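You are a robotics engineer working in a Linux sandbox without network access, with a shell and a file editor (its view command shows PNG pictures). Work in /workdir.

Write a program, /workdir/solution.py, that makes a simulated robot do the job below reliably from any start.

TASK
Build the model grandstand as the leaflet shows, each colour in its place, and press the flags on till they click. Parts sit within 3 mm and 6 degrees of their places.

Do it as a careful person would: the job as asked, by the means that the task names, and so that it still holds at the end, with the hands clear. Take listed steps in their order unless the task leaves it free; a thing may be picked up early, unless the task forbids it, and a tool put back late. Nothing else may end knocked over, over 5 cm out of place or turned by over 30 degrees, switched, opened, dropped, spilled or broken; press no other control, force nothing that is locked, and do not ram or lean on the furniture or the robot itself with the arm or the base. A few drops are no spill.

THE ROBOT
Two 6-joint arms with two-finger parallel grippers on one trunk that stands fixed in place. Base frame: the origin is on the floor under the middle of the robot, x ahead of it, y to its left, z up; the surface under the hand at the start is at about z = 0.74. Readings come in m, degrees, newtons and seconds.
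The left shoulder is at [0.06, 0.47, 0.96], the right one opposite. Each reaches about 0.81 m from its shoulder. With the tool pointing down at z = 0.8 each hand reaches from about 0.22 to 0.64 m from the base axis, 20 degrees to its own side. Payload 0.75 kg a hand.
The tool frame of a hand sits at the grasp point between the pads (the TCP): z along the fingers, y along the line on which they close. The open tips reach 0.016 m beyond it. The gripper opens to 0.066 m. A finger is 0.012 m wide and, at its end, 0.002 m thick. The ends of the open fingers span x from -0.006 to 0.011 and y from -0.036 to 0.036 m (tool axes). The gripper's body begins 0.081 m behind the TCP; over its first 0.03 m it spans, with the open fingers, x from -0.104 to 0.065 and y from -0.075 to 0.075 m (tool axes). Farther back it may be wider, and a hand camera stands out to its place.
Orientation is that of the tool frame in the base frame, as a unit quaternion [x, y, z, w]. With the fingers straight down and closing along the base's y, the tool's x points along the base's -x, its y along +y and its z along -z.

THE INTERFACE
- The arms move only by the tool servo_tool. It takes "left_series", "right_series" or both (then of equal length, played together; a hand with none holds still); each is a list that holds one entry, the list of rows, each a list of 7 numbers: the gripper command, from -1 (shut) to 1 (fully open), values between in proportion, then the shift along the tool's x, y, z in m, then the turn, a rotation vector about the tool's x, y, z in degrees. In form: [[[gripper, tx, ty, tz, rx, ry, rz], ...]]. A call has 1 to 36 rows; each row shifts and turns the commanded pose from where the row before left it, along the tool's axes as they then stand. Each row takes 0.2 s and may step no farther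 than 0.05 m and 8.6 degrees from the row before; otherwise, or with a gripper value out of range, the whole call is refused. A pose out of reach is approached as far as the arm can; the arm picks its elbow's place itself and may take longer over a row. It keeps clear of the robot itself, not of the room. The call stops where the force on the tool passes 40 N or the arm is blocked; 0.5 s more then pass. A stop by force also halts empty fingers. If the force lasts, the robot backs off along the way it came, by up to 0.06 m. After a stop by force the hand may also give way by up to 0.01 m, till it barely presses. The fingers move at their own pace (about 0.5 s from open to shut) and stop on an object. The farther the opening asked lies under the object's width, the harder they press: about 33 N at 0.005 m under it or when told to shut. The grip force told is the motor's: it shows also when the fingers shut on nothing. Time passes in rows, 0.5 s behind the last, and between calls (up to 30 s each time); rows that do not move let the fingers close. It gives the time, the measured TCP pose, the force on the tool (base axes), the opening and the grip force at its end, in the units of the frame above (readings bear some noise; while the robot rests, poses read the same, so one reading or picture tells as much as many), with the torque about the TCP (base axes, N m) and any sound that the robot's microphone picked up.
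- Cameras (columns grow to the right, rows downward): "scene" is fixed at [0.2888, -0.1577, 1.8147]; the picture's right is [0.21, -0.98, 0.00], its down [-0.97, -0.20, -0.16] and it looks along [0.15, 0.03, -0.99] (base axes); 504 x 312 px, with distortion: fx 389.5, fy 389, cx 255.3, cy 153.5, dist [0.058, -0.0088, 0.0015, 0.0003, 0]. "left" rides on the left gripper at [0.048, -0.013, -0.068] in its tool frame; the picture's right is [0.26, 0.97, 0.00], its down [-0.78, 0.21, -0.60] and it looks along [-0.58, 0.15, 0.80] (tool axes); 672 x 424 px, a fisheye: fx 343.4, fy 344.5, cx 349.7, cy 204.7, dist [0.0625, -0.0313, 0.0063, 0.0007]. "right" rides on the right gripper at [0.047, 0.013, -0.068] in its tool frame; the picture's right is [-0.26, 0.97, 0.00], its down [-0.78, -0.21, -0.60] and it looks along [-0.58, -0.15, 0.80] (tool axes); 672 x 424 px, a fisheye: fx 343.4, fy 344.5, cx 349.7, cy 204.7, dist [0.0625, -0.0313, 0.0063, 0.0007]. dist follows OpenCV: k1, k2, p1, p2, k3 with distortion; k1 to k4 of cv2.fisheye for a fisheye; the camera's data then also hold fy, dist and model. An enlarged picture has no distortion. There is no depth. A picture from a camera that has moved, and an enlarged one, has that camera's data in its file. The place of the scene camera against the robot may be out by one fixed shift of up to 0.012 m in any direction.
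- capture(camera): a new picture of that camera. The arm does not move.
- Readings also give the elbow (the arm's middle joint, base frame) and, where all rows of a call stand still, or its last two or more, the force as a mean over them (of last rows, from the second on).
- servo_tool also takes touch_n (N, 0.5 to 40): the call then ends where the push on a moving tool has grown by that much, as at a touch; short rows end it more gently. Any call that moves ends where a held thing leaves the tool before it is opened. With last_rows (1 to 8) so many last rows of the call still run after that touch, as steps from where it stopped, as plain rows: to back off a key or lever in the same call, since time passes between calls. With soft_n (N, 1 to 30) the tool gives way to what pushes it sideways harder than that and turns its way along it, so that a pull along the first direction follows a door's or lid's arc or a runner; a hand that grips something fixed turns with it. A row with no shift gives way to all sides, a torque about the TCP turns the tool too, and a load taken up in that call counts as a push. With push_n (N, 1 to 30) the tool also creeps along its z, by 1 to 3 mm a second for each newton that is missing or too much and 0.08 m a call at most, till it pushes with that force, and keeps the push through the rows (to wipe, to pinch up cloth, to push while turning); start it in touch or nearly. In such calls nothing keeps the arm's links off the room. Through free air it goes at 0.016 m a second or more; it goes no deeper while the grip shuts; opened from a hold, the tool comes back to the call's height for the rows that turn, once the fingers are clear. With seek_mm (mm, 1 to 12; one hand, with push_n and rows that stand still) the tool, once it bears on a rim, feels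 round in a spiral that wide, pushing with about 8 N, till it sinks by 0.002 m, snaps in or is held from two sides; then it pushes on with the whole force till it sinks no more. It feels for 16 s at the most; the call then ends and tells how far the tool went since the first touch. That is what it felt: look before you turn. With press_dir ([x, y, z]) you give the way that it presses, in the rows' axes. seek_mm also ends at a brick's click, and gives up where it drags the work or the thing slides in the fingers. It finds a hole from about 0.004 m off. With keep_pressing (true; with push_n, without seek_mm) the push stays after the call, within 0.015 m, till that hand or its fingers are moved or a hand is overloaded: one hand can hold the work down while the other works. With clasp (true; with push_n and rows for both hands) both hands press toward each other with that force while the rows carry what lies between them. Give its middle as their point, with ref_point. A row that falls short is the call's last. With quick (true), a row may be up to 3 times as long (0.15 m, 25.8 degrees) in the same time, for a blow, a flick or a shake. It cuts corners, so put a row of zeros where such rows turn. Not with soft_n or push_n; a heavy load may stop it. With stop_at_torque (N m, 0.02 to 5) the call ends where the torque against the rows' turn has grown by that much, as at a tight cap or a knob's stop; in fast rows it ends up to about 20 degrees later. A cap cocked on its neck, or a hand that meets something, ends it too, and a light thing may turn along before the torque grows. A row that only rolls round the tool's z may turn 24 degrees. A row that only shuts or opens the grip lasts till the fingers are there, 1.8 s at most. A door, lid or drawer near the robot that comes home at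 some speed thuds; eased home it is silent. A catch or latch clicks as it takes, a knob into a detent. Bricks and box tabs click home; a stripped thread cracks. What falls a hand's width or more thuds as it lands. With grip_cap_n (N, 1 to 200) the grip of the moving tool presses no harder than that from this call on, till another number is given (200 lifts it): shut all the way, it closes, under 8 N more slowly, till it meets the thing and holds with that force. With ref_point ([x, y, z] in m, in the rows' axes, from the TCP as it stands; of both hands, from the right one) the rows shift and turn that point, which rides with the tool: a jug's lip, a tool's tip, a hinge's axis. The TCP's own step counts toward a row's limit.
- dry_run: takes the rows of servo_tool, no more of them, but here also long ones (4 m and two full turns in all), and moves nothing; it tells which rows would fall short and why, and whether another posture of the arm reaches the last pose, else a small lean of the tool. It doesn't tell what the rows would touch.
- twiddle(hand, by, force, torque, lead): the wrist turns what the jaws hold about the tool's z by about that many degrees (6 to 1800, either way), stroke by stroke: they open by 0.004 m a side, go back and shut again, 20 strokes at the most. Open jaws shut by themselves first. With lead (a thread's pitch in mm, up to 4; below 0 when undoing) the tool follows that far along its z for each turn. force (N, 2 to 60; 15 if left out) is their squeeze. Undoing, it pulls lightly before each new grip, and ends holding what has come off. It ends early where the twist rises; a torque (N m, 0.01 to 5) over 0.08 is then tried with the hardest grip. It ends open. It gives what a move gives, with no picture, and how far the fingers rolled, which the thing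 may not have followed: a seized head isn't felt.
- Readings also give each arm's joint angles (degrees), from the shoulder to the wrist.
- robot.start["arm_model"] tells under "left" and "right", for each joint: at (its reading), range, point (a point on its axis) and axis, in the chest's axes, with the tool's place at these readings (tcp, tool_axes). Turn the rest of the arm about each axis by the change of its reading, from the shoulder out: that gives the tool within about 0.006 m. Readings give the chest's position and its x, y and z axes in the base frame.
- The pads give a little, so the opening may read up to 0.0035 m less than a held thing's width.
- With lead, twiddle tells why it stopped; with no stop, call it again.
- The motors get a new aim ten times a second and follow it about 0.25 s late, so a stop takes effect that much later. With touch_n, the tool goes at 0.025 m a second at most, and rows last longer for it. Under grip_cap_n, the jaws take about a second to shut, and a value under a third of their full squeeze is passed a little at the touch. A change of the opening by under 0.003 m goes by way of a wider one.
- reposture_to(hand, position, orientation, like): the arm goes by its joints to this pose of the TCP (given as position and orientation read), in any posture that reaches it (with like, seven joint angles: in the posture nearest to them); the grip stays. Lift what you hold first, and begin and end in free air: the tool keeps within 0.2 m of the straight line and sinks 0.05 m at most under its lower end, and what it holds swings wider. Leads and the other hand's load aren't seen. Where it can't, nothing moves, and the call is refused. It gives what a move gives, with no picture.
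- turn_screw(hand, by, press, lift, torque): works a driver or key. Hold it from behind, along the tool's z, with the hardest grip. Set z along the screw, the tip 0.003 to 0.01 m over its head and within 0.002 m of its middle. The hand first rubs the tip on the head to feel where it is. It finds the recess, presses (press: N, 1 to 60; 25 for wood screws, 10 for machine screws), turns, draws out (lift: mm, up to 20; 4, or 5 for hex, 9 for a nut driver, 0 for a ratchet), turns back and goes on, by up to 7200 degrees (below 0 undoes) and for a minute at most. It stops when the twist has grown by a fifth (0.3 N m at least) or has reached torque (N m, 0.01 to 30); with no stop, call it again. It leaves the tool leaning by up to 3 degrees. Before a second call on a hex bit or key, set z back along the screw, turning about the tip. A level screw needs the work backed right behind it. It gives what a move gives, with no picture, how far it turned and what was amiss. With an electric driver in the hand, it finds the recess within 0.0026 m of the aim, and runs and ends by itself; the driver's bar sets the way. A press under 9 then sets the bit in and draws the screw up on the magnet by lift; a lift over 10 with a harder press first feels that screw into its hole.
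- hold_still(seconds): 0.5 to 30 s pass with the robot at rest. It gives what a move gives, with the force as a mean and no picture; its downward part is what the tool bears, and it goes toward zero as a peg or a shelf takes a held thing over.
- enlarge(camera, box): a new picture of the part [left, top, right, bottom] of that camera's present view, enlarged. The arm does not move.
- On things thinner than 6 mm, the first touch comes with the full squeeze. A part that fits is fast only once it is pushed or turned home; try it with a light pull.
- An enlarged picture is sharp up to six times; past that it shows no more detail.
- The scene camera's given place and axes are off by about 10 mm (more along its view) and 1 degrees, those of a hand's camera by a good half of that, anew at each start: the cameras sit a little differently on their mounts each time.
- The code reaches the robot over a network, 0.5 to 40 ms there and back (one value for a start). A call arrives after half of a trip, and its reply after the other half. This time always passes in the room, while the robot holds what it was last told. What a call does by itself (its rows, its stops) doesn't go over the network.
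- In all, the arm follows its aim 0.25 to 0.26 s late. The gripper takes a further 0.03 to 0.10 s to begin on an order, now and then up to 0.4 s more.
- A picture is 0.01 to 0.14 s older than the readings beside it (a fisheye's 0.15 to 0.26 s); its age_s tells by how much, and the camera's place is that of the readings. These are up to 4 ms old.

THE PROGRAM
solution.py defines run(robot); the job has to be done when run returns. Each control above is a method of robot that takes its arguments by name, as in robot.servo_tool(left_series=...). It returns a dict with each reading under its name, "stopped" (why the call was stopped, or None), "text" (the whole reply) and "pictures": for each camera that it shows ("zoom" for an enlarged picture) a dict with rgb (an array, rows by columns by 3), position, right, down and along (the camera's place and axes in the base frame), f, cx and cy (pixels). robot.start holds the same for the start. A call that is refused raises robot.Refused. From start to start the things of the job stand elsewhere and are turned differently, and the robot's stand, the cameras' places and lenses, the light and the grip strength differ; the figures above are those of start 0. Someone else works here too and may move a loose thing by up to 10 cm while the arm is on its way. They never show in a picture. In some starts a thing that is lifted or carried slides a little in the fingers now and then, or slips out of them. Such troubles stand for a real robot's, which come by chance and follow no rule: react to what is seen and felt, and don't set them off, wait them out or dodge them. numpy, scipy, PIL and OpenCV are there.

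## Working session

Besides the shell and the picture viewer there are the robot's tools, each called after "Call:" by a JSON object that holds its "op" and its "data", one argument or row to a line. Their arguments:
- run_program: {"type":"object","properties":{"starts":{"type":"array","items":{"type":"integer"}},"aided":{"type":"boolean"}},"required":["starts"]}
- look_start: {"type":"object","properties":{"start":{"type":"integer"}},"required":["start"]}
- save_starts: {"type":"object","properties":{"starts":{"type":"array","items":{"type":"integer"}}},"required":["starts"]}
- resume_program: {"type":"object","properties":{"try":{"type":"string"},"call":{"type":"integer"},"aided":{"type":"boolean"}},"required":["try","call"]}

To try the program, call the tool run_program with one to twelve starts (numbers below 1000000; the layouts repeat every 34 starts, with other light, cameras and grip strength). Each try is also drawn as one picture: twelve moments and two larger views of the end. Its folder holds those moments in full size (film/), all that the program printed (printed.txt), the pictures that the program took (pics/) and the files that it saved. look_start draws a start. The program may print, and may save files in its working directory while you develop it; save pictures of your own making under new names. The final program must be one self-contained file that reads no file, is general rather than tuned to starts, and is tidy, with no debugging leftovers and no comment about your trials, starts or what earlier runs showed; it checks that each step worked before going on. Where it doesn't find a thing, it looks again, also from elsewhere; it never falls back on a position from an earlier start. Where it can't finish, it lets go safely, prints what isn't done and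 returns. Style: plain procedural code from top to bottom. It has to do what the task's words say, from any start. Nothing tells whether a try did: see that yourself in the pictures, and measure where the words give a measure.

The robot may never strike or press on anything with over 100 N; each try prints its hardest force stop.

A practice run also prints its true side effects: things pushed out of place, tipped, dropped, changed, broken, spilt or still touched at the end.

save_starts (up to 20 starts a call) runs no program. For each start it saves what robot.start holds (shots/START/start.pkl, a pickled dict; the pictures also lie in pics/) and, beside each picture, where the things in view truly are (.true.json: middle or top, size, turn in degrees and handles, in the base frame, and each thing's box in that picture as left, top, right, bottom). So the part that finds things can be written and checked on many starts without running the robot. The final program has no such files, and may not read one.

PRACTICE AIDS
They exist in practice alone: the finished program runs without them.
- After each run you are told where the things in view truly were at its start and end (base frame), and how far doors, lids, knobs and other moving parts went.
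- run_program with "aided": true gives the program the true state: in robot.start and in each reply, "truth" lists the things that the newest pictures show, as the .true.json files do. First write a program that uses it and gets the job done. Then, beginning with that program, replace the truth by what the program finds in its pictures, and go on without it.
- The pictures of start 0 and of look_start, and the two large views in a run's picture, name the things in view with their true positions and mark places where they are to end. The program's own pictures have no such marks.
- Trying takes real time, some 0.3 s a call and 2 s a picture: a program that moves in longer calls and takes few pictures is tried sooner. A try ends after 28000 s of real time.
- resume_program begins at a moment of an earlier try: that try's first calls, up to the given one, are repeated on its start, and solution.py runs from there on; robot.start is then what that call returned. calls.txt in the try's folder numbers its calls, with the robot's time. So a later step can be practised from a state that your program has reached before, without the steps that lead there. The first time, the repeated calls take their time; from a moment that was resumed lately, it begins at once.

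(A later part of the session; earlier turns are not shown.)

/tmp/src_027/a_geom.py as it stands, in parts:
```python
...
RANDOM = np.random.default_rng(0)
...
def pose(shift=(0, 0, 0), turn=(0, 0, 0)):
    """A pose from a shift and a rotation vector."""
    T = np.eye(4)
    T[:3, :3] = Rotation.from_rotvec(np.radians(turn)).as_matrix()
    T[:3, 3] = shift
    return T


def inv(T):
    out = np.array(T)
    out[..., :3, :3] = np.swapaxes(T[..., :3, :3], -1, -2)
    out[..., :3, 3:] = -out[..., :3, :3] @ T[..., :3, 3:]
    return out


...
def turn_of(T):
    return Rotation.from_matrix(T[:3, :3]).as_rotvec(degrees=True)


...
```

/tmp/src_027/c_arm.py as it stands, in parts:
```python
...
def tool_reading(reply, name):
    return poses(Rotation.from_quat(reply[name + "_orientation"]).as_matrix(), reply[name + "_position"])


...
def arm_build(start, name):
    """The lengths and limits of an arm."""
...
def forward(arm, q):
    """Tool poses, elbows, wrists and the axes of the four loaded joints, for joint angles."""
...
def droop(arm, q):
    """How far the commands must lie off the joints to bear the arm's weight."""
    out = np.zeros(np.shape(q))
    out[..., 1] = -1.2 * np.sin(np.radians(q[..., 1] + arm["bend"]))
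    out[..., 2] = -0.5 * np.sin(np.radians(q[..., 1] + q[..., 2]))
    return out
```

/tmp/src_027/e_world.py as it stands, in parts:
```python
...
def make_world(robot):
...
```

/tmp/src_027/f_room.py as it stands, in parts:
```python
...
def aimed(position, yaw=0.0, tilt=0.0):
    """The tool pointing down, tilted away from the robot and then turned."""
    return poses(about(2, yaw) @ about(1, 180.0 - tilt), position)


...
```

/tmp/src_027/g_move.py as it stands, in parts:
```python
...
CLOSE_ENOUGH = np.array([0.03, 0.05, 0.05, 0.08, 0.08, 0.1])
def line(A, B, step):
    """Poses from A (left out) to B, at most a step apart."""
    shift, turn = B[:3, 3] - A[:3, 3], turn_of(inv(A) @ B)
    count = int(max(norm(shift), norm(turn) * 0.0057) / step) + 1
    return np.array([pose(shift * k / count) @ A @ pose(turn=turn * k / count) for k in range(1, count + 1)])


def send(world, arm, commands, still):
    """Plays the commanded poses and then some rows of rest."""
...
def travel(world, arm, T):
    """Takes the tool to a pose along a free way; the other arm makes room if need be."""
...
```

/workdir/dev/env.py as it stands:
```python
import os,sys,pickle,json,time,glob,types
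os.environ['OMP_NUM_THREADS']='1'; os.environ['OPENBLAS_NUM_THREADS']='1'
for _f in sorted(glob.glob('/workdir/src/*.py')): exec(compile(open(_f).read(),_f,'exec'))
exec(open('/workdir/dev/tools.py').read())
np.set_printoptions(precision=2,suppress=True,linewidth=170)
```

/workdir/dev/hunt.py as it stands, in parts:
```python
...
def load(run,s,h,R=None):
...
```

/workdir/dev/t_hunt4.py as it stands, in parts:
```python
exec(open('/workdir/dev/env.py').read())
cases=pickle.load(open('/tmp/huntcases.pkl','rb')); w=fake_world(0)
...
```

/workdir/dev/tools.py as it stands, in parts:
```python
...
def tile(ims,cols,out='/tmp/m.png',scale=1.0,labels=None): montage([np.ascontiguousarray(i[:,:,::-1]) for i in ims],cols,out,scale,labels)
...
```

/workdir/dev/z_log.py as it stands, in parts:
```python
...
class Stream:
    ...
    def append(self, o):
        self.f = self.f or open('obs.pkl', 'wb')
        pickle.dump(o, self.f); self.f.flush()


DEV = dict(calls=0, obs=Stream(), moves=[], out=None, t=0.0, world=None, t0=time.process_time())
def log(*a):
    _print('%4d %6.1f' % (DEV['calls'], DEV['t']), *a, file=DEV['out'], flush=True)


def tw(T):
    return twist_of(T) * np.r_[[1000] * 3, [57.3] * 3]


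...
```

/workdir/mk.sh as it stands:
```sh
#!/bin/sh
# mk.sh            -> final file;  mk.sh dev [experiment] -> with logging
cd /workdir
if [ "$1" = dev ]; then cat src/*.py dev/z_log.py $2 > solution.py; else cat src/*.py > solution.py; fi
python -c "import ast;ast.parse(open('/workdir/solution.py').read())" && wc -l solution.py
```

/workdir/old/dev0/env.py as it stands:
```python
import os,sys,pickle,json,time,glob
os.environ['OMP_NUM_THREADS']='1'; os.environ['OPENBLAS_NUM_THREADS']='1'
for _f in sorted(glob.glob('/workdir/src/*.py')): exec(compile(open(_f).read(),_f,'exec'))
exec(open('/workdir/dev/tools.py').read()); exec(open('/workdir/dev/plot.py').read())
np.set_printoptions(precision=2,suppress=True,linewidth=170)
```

View /tmp/m.png

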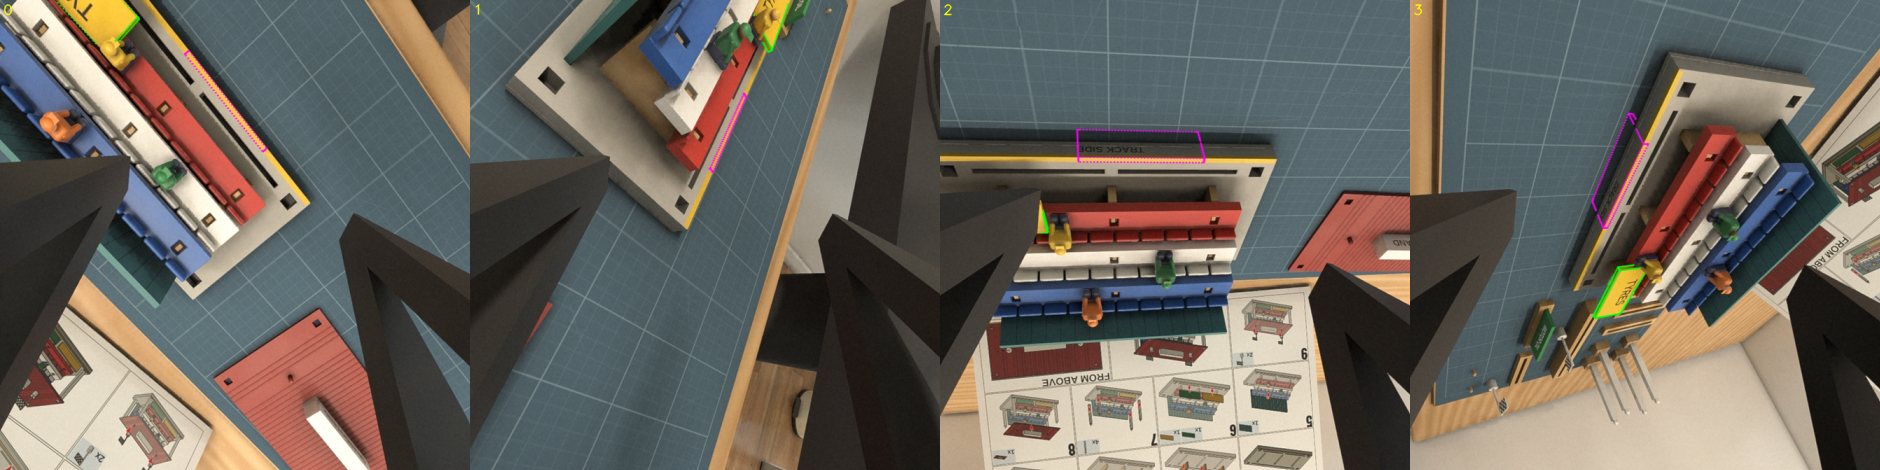

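```bash
cd /workdir && cat > dev/t_trim.py <<'E'
exec(open('/workdir/dev/env.py').read())
run=int(sys.argv[1]); ims=[]
cols=[(255,0,0),(0,160,0),(0,0,255),(200,150,0),(200,0,200),(0,170,170)]
for f in sorted(glob.glob('/workdir/runs/%03d_start*/drives.pkl'%run)):
    D=pickle.load(open(f,'rb'))
    for n in ('left','right'):
        d=[x for x in D if x['arm']==n]; im=np.full((200,400,3),255,np.uint8)
        for y in (50,100,150): cv2.line(im,(0,y),(400,y),(210,210,210))
        for j in range(6): cv2.polylines(im,[np.array([(x['call']*0.36,100-50*x['lag'][j,0]) for x in d]).astype(np.int32)],False,cols[j])
        cv2.putText(im,f.split('/')[-2]+' '+n,(60,14),0,0.45,(0,0,0)); ims.append(im)
tile(ims,4)
E
python dev/t_trim.py 27
```

```text
(no output)
```

View /tmp/m.png

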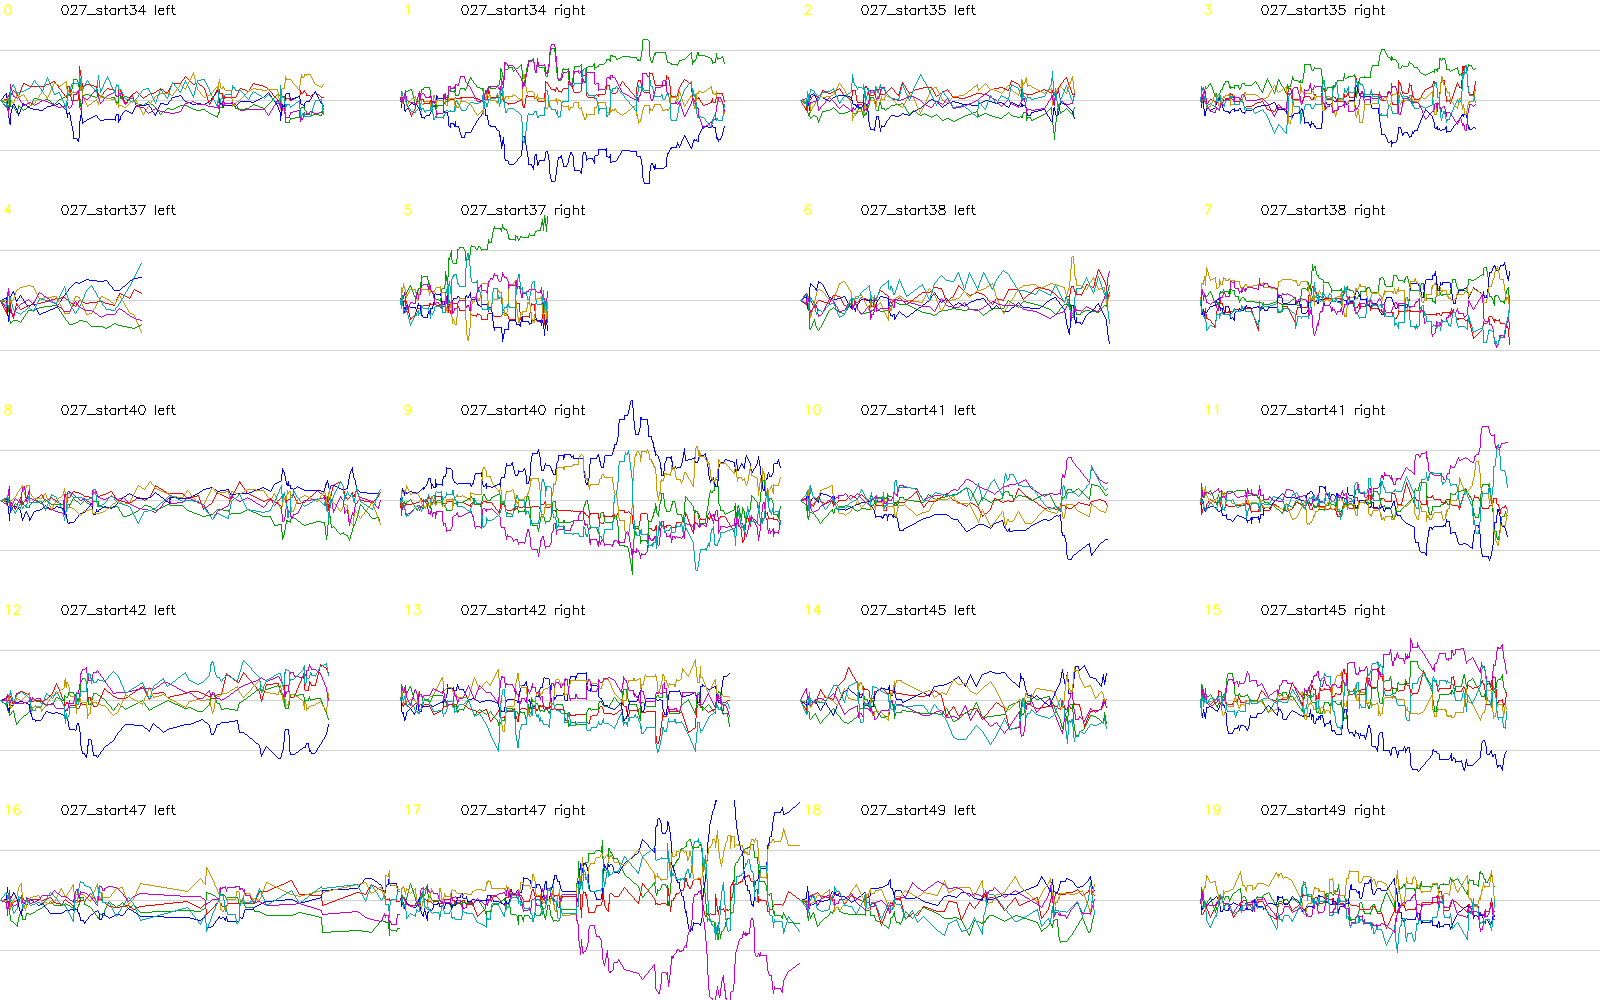

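```bash
cd /workdir && cat > dev/t_drift.py <<'E'
exec(open('/workdir/dev/env.py').read())
run=int(sys.argv[1]); ims=[]
cols=[(255,0,0),(0,160,0),(0,0,255),(200,150,0),(200,0,200),(0,170,170)]
for s in map(int,sys.argv[2:]):
    D=pickle.load(open('/workdir/runs/%03d_start%d/drives.pkl'%(run,s),'rb')); st=pickle.load(open('/workdir/runs/%03d_start%d/data.pkl'%(run,s),'rb'))[3]
    for n in ('left','right'):
        arm=arm_build(st,n); C=pose((0.45,0,0.85))
        d=[x for x in D if x['arm']==n and x['free']]; fr=np.median([x['lag'][:,1] for x in d],0); E=[]
        for x in d:
            at,way=x['q0'],np.zeros(6)
            for q in x['path']:
                m=np.abs(q-at)>CLOSE_ENOUGH; way,at=np.where(m,np.sign(q-at),way),np.where(m,q,at)
            T=forward(arm,x['q']+droop(arm,x['q'])+fr*way)[0]
            E.append(tw(inv(C)@T@inv(forward(arm,x['cmd'])[0])@C))
        E=np.array(E); t=np.array([x['call'] for x in d])
        for part,sc in ((0,10),(3,60)):
            im=np.full((250,420,3),255,np.uint8)
            for y in (25,75,125,175,225): cv2.line(im,(0,y),(420,y),(210,210,210))
            for j in range(3):
                for a,b in zip(t,E[:,part+j]): cv2.circle(im,(int(a*0.38),int(125-sc*b)),1,cols[j],-1)
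            cv2.putText(im,'%d %s %s'%(s,n,'mm (5/line)' if not part else 'deg (.83/line)'),(60,14),0,0.45,(0,0,0)); ims.append(im)
tile(ims,4)
E
python dev/t_drift.py 27 34 40 45 42
```

```text
(no output)
```

View /tmp/m.png

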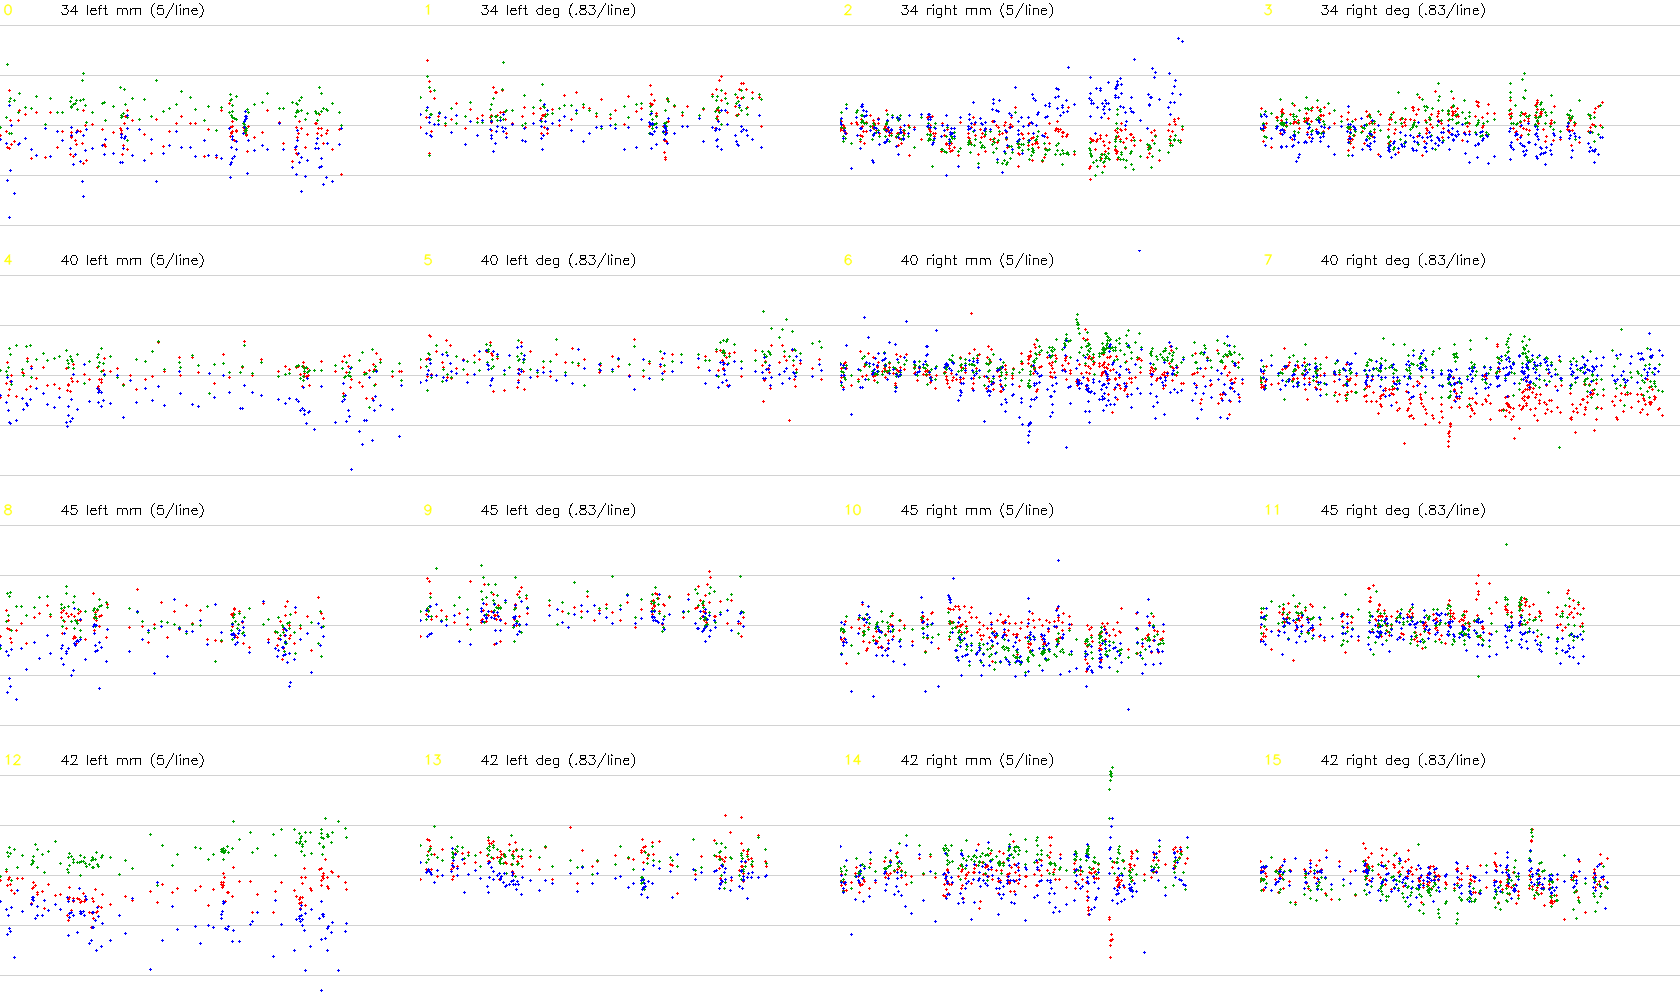

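```bash
cd /workdir && cat > dev/x4.py <<'E'


def experiment(robot):
    world = make_world(robot); arm = world['arms'][1]
    travel(world, arm, aimed((0.42, -0.25, 1.0), 20, 20))
    T0 = arm['command'].copy()
    def rows(R): return robot.servo_tool(right_series=[R])
    def probe(label):
        rows([[1, 0.02, 0.02, -0.03, 4, 4, 4]])
        B = inv(pose((0.02, 0.02, -0.03), (4, 4, 4)))
        r = rows([[1, *B[:3, 3].tolist(), *turn_of(B).tolist()]] + [[1, 0, 0, 0, 0, 0, 0]] * 3)
        T = tool_reading(r, 'right'); log(label, tw(inv(DEV.setdefault('ref', T)) @ T)); DEV['ref'] = T
    probe('a'); probe('b'); probe('c')
    for _ in range(8): rows([[1, 0.00004, 0.000004, 0, 0, 0, 0]] * 36)
    probe('shift 11.52 1.152')
    for _ in range(8): rows([[1, 0, 0, 0, 0, 0, 0.004]] * 36)
    probe('turn 1.152')
    for _ in range(8): rows([[1, 0, 0, 0, 0, 0, 0.04]] * 36)
    probe('turn 11.52')
    for _ in range(40): rows([[1, 0.00004, 0.0, 0, 0, 0, 0.02]])
    probe('calls 1.6 0.8')
    for k in range(4):
        T0 = arm['command'].copy()
        for _ in range(6):
            send(world, arm, [T0 @ pose(RANDOM.normal(size=3) * 0.012, RANDOM.normal(size=3) * 3) for _ in range(25)] + [T0], 0)
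        probe('long loops')
    for k in range(4):
        T0 = arm['command'].copy()
        for _ in range(30):
            send(world, arm, [T0 @ pose(RANDOM.normal(size=3) * 0.012, RANDOM.normal(size=3) * 3)], 0)
        send(world, arm, [T0], 0)
        probe('many calls')
E
./mk.sh dev dev/x4.py; grep -n "^def pose" -A8 src/a_geom.py; grep -n "^def turn_of" -A4 src/a_geom.py
```

```text
2580 solution.py
26:def pose(shift=(0, 0, 0), turn=(0, 0, 0)):
27-    """A pose from a shift and a rotation vector."""
28-    T = np.eye(4)
29-    T[:3, :3] = Rotation.from_rotvec(np.radians(turn)).as_matrix()
30-    T[:3, 3] = shift
31-    return T
32-
33-
34-def inv(T):
56:def turn_of(T):
57-    return Rotation.from_matrix(T[:3, :3]).as_rotvec(degrees=True)
58-
59-
60-def twist_of(T):
```

Call:
{"op": "run_program", "data": {
  "starts": [1]
}}

```text
start 1: the program ran to its end; ended at 520 s after 246 calls; force stops 0; side effects: none; picture: runs/028_start1/film.png
truly, at the start (base frame, m): stepped frame middle [0.495, -0.255, 0.78], turned -90.0 degrees; stepped frame middle [0.495, -0.307, 0.78], turned -90.0 degrees; stepped frame middle [0.495, -0.359, 0.78], turned -90.0 degrees; seat row middle [0.316, 0.205, 0.755], turned -90.0 degrees; spectator figure middle [0.451, -0.591, 0.754], turned 69.0 degrees; seat row middle [0.262, 0.205, 0.755], turned -90.0 degrees; spectator figure middle [0.282, -0.032, 0.76], turned 131.0 degrees; seat row middle [0.37, 0.205, 0.755], turned -90.0 degrees; spectator figure middle [0.288, 0.001, 0.76], turned 94.0 degrees; wall panel middle [0.4, -0.365, 0.796], turned -90.0 degrees; advert board middle [0.338, -0.43, 0.762], turned -90.0 degrees; advert board middle [0.338, -0.295, 0.762], turned -90.0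 degrees; roof post middle [0.465, -0.42, 0.806], turned -90.0 degrees; roof post middle [0.465, -0.472, 0.806], turned -90.0 degrees; roof post middle [0.52, -0.42, 0.806], turned -90.0 degrees; roof post middle [0.52, -0.472, 0.806], turned -90.0 degrees
truly, at the end (base frame, m): stepped frame middle [0.495, -0.255, 0.78], turned -90.0 degrees; stepped frame middle [0.495, -0.307, 0.78], turned -90.0 degrees; stepped frame middle [0.495, -0.359, 0.78], turned -90.0 degrees; seat row middle [0.316, 0.205, 0.755], turned -90.0 degrees; spectator figure middle [0.451, -0.591, 0.754], turned 69.0 degrees; seat row middle [0.262, 0.205, 0.755], turned -90.0 degrees; spectator figure middle [0.282, -0.032, 0.76], turned 131.0 degrees; seat row middle [0.37, 0.205, 0.755], turned -90.0 degrees; spectator figure middle [0.288, 0.001, 0.76], turned 94.0 degrees; wall panel middle [0.4, -0.365, 0.796], turned -90.0 degrees; advert board middle [0.338, -0.43, 0.762], turned -90.0 degrees; advert board middle [0.338, -0.295, 0.762], turned -90.0 degrees; roof post middle [0.465, -0.42, 0.806], turned -90.0 degrees; roof post middle [0.465, -0.472, 0.806], turned -90.0 degrees; roof post middle [0.52, -0.42, 0.806], turned -90.0 degrees; roof post middle [0.52, -0.472, 0.806], turned -90.0 degrees
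```

```bash
cd /workdir && cat runs/028_start1/log.txt | cut -c1-150
```

```text
   1    3.8    drive r 9 free miss [-1.3 -0.5 -4.1] 0.85 F [-7.5 -5.1 -1.1] w 66.0
   3    5.9 a [0. 0. 0. 0. 0. 0.]
   5    7.9 b [ 0.28  0.36  0.53 -0.07 -0.24  0.01]
   7    9.9 c [-0.53 -0.14 -0.34  0.    0.    0.  ]
  17   73.7 shift 11.52 1.152 [-0.47  0.75 -0.47 -0.17  0.31  0.03]
  27  137.3 turn 1.152 [-0.1   0.4   0.78  0.06 -0.33 -0.01]
  37  201.0 turn 11.52 [ 0.84 -0.43  1.5   0.18  0.53 11.48]
  79  231.3 calls 1.6 0.8 [-0.12 -0.05  0.25 -0.07 -0.04  0.95]
  87  275.9 long loops [-2.   -0.45 -1.66 -0.12 -0.03  0.01]
  96  321.1 long loops [ 0.58  1.05  0.3  -0.02 -0.21 -0.24]
 104  366.2 long loops [ 0.48 -1.25  0.8   0.22  0.13 -0.03]
 114  415.0 long loops [ 0.17 -0.13 -0.5  -0.07 -0.13  0.24]
 147  441.1 many calls [0.63 0.46 1.09 0.24 0.14 0.09]
 180  466.9 many calls [-1.56  0.94 -0.98  0.   -0.13 -0.01]
 213  492.5 many calls [ 1.   -0.54 -1.36 -0.35  0.2   0.07]
 246  520.1 many calls [ 0.47  0.47  2.53  0.28 -0.09  0.19]
 246  520.1 cpu 3 mem 117
```

```bash
cd /workdir && wc -l src/*.py && cat src/g_move.py
```

```text
   274 src/a_geom.py
   180 src/b_fit.py
   108 src/c_arm.py
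   179 src/d_parts.py
   298 src/e_world.py
   131 src/f_room.py
   105 src/g_move.py
   249 src/h_find.py
   206 src/h_hunt.py
   249 src/i_plan.py
   406 src/j_job.py
  2385 total


# ---------------------------------------------------------------- moving

JITTER = np.array([0.07, 0.15, 0.2, 0.12, 0.15, 0.12])
CLOSE_ENOUGH = np.array([0.03, 0.05, 0.05, 0.08, 0.08, 0.1])


def line(A, B, step):
    """Poses from A (left out) to B, at most a step apart."""
    shift, turn = B[:3, 3] - A[:3, 3], turn_of(inv(A) @ B)
    count = int(max(norm(shift), norm(turn) * 0.0057) / step) + 1
    return np.array([pose(shift * k / count) @ A @ pose(turn=turn * k / count) for k in range(1, count + 1)])


def send(world, arm, commands, still):
    """Plays the commanded poses and then some rows of rest."""
    rows = []
    for target in commands:
        for T in line(arm["command"], target, 0.047):
            step = inv(arm["command"]) @ T
            rows.append([arm["grip"], *step[:3, 3].tolist(), *turn_of(step).tolist()])
            arm["command"] = T
    rows += [[arm["grip"], 0, 0, 0, 0, 0, 0]] * still
    for first in range(0, len(rows), 36):
        reply = world["robot"].servo_tool(**{arm["name"] + "_series": [rows[first:first + 36]]})
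        for each in world["arms"]:
            note(world, each, reply)
        if reply["stopped"]:
            arm["command"] = arm["reading"]
        if arm["held"] and arm["held"]["clicks"] and re.search("snap|click", reply["text"].partition("heard")[2]):
            arm["held"]["clicked"] = True
        need(not reply["stopped"], f"the {arm['name']} arm was stopped: {reply['stopped']}")
        need(all(each["width"] > 1 * MM for each in world["arms"] if each["held"]), "a part has slipped from the fingers")
    return reply


def drive(world, arm, Ts, free=True):
    """Moves the tool through poses, with commands that make up for the arm's weight and friction.
    A move through free air also corrects each joint's trim and friction, by a Kalman filter of its own."""
    path, at, way, commands = readings_for(arm, Ts), arm["joints"], np.zeros(6), []
    arm["lag doubt"] += np.diag([0.003, 0.0007]) ** 2 * min(np.abs(path[-1] - at).max(), 40) ** 2
    for q in path:
        moves = np.abs(q - at) > CLOSE_ENOUGH
        way, at = np.where(moves, np.sign(q - at), way), np.where(moves, q, at)
        commands.append(forward(arm, q + droop(arm, q) + arm["lag"][:, 0] + arm["lag"][:, 1] * way)[0])
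    reply = send(world, arm, commands, 2)
    if free:
        h = np.c_[np.abs(way), way]
        Ph = np.einsum("jab,jb->ja", arm["lag doubt"], h)
        gain = Ph / (np.sum(Ph * h, 1) + JITTER ** 2)[:, None]
        arm["lag"] = arm["lag"] + gain * np.clip(path[-1] - arm["joints"], -0.6, 0.6)[:, None]
        arm["lag doubt"] = arm["lag doubt"] - gain[:, :, None] * Ph[:, None]
    return reply


def miss(A, B, points):
    """How far, at most, the points lie apart under two poses."""
    return np.linalg.norm(moved(A, points) - moved(B, points), axis=1).max()


def settle(world, arm, T, across, along):
    """Corrects the tool's pose till its pads lie where the pose T puts them, within so many mm across and along
    the fingers. A small miss across them is made up by the wrist alone, which moves more finely than the arm."""
    wrist = pose((0, 0, -arm["stem"]))
    for leniency in np.linspace(1, 2, 8):
        now = place(arm["hand"])
        off = moved(inv(now) @ T, PAD) - PAD
        if abs(off[2]) > leniency * along * MM or norm(off[:2]) > 5 * MM:
            drive(world, arm, T[None])
        elif norm(off[:2]) > leniency * across * MM:
            turn = np.degrees(np.cross(UP, off)) / (arm["stem"] + PAD[2])
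            drive(world, arm, (now @ wrist @ pose(turn=turn) @ inv(wrist))[None])
        else:
            break


def slide(world, arm, T, step=0.008, free=True):
    """Moves the tool along a straight line."""
    return drive(world, arm, line(place(arm["hand"]), T, step), free)


def set_fingers(world, arm, width):
    grip = float(np.clip(2 * width / OPEN - 1, -1, 1))
    if abs(grip - arm["grip"]) > 0.01:
        arm["grip"] = grip
        send(world, arm, [], 1)


def travel(world, arm, T):
    """Takes the tool to a pose along a free way; the other arm makes room if need be."""
    way, other = route(world, arm, T, 100), other_arm(world, arm)
    if way is None and miss(place(other["hand"]), home(other), PAD[None]) > 0.03:
        aside = route(world, other, home(other), 300)
        need(aside is not None, "the arms are in each other's way")
        drive(world, other, aside)
    if way is None:
        way = route(world, arm, T, 400)
    need(way is not None, f"the {arm['name']} arm has no free way")
    drive(world, arm, way)


def go_home(world, arm):
    if miss(place(arm["hand"]), home(arm), PAD[None]) > 0.03:
        travel(world, arm, home(arm))
```

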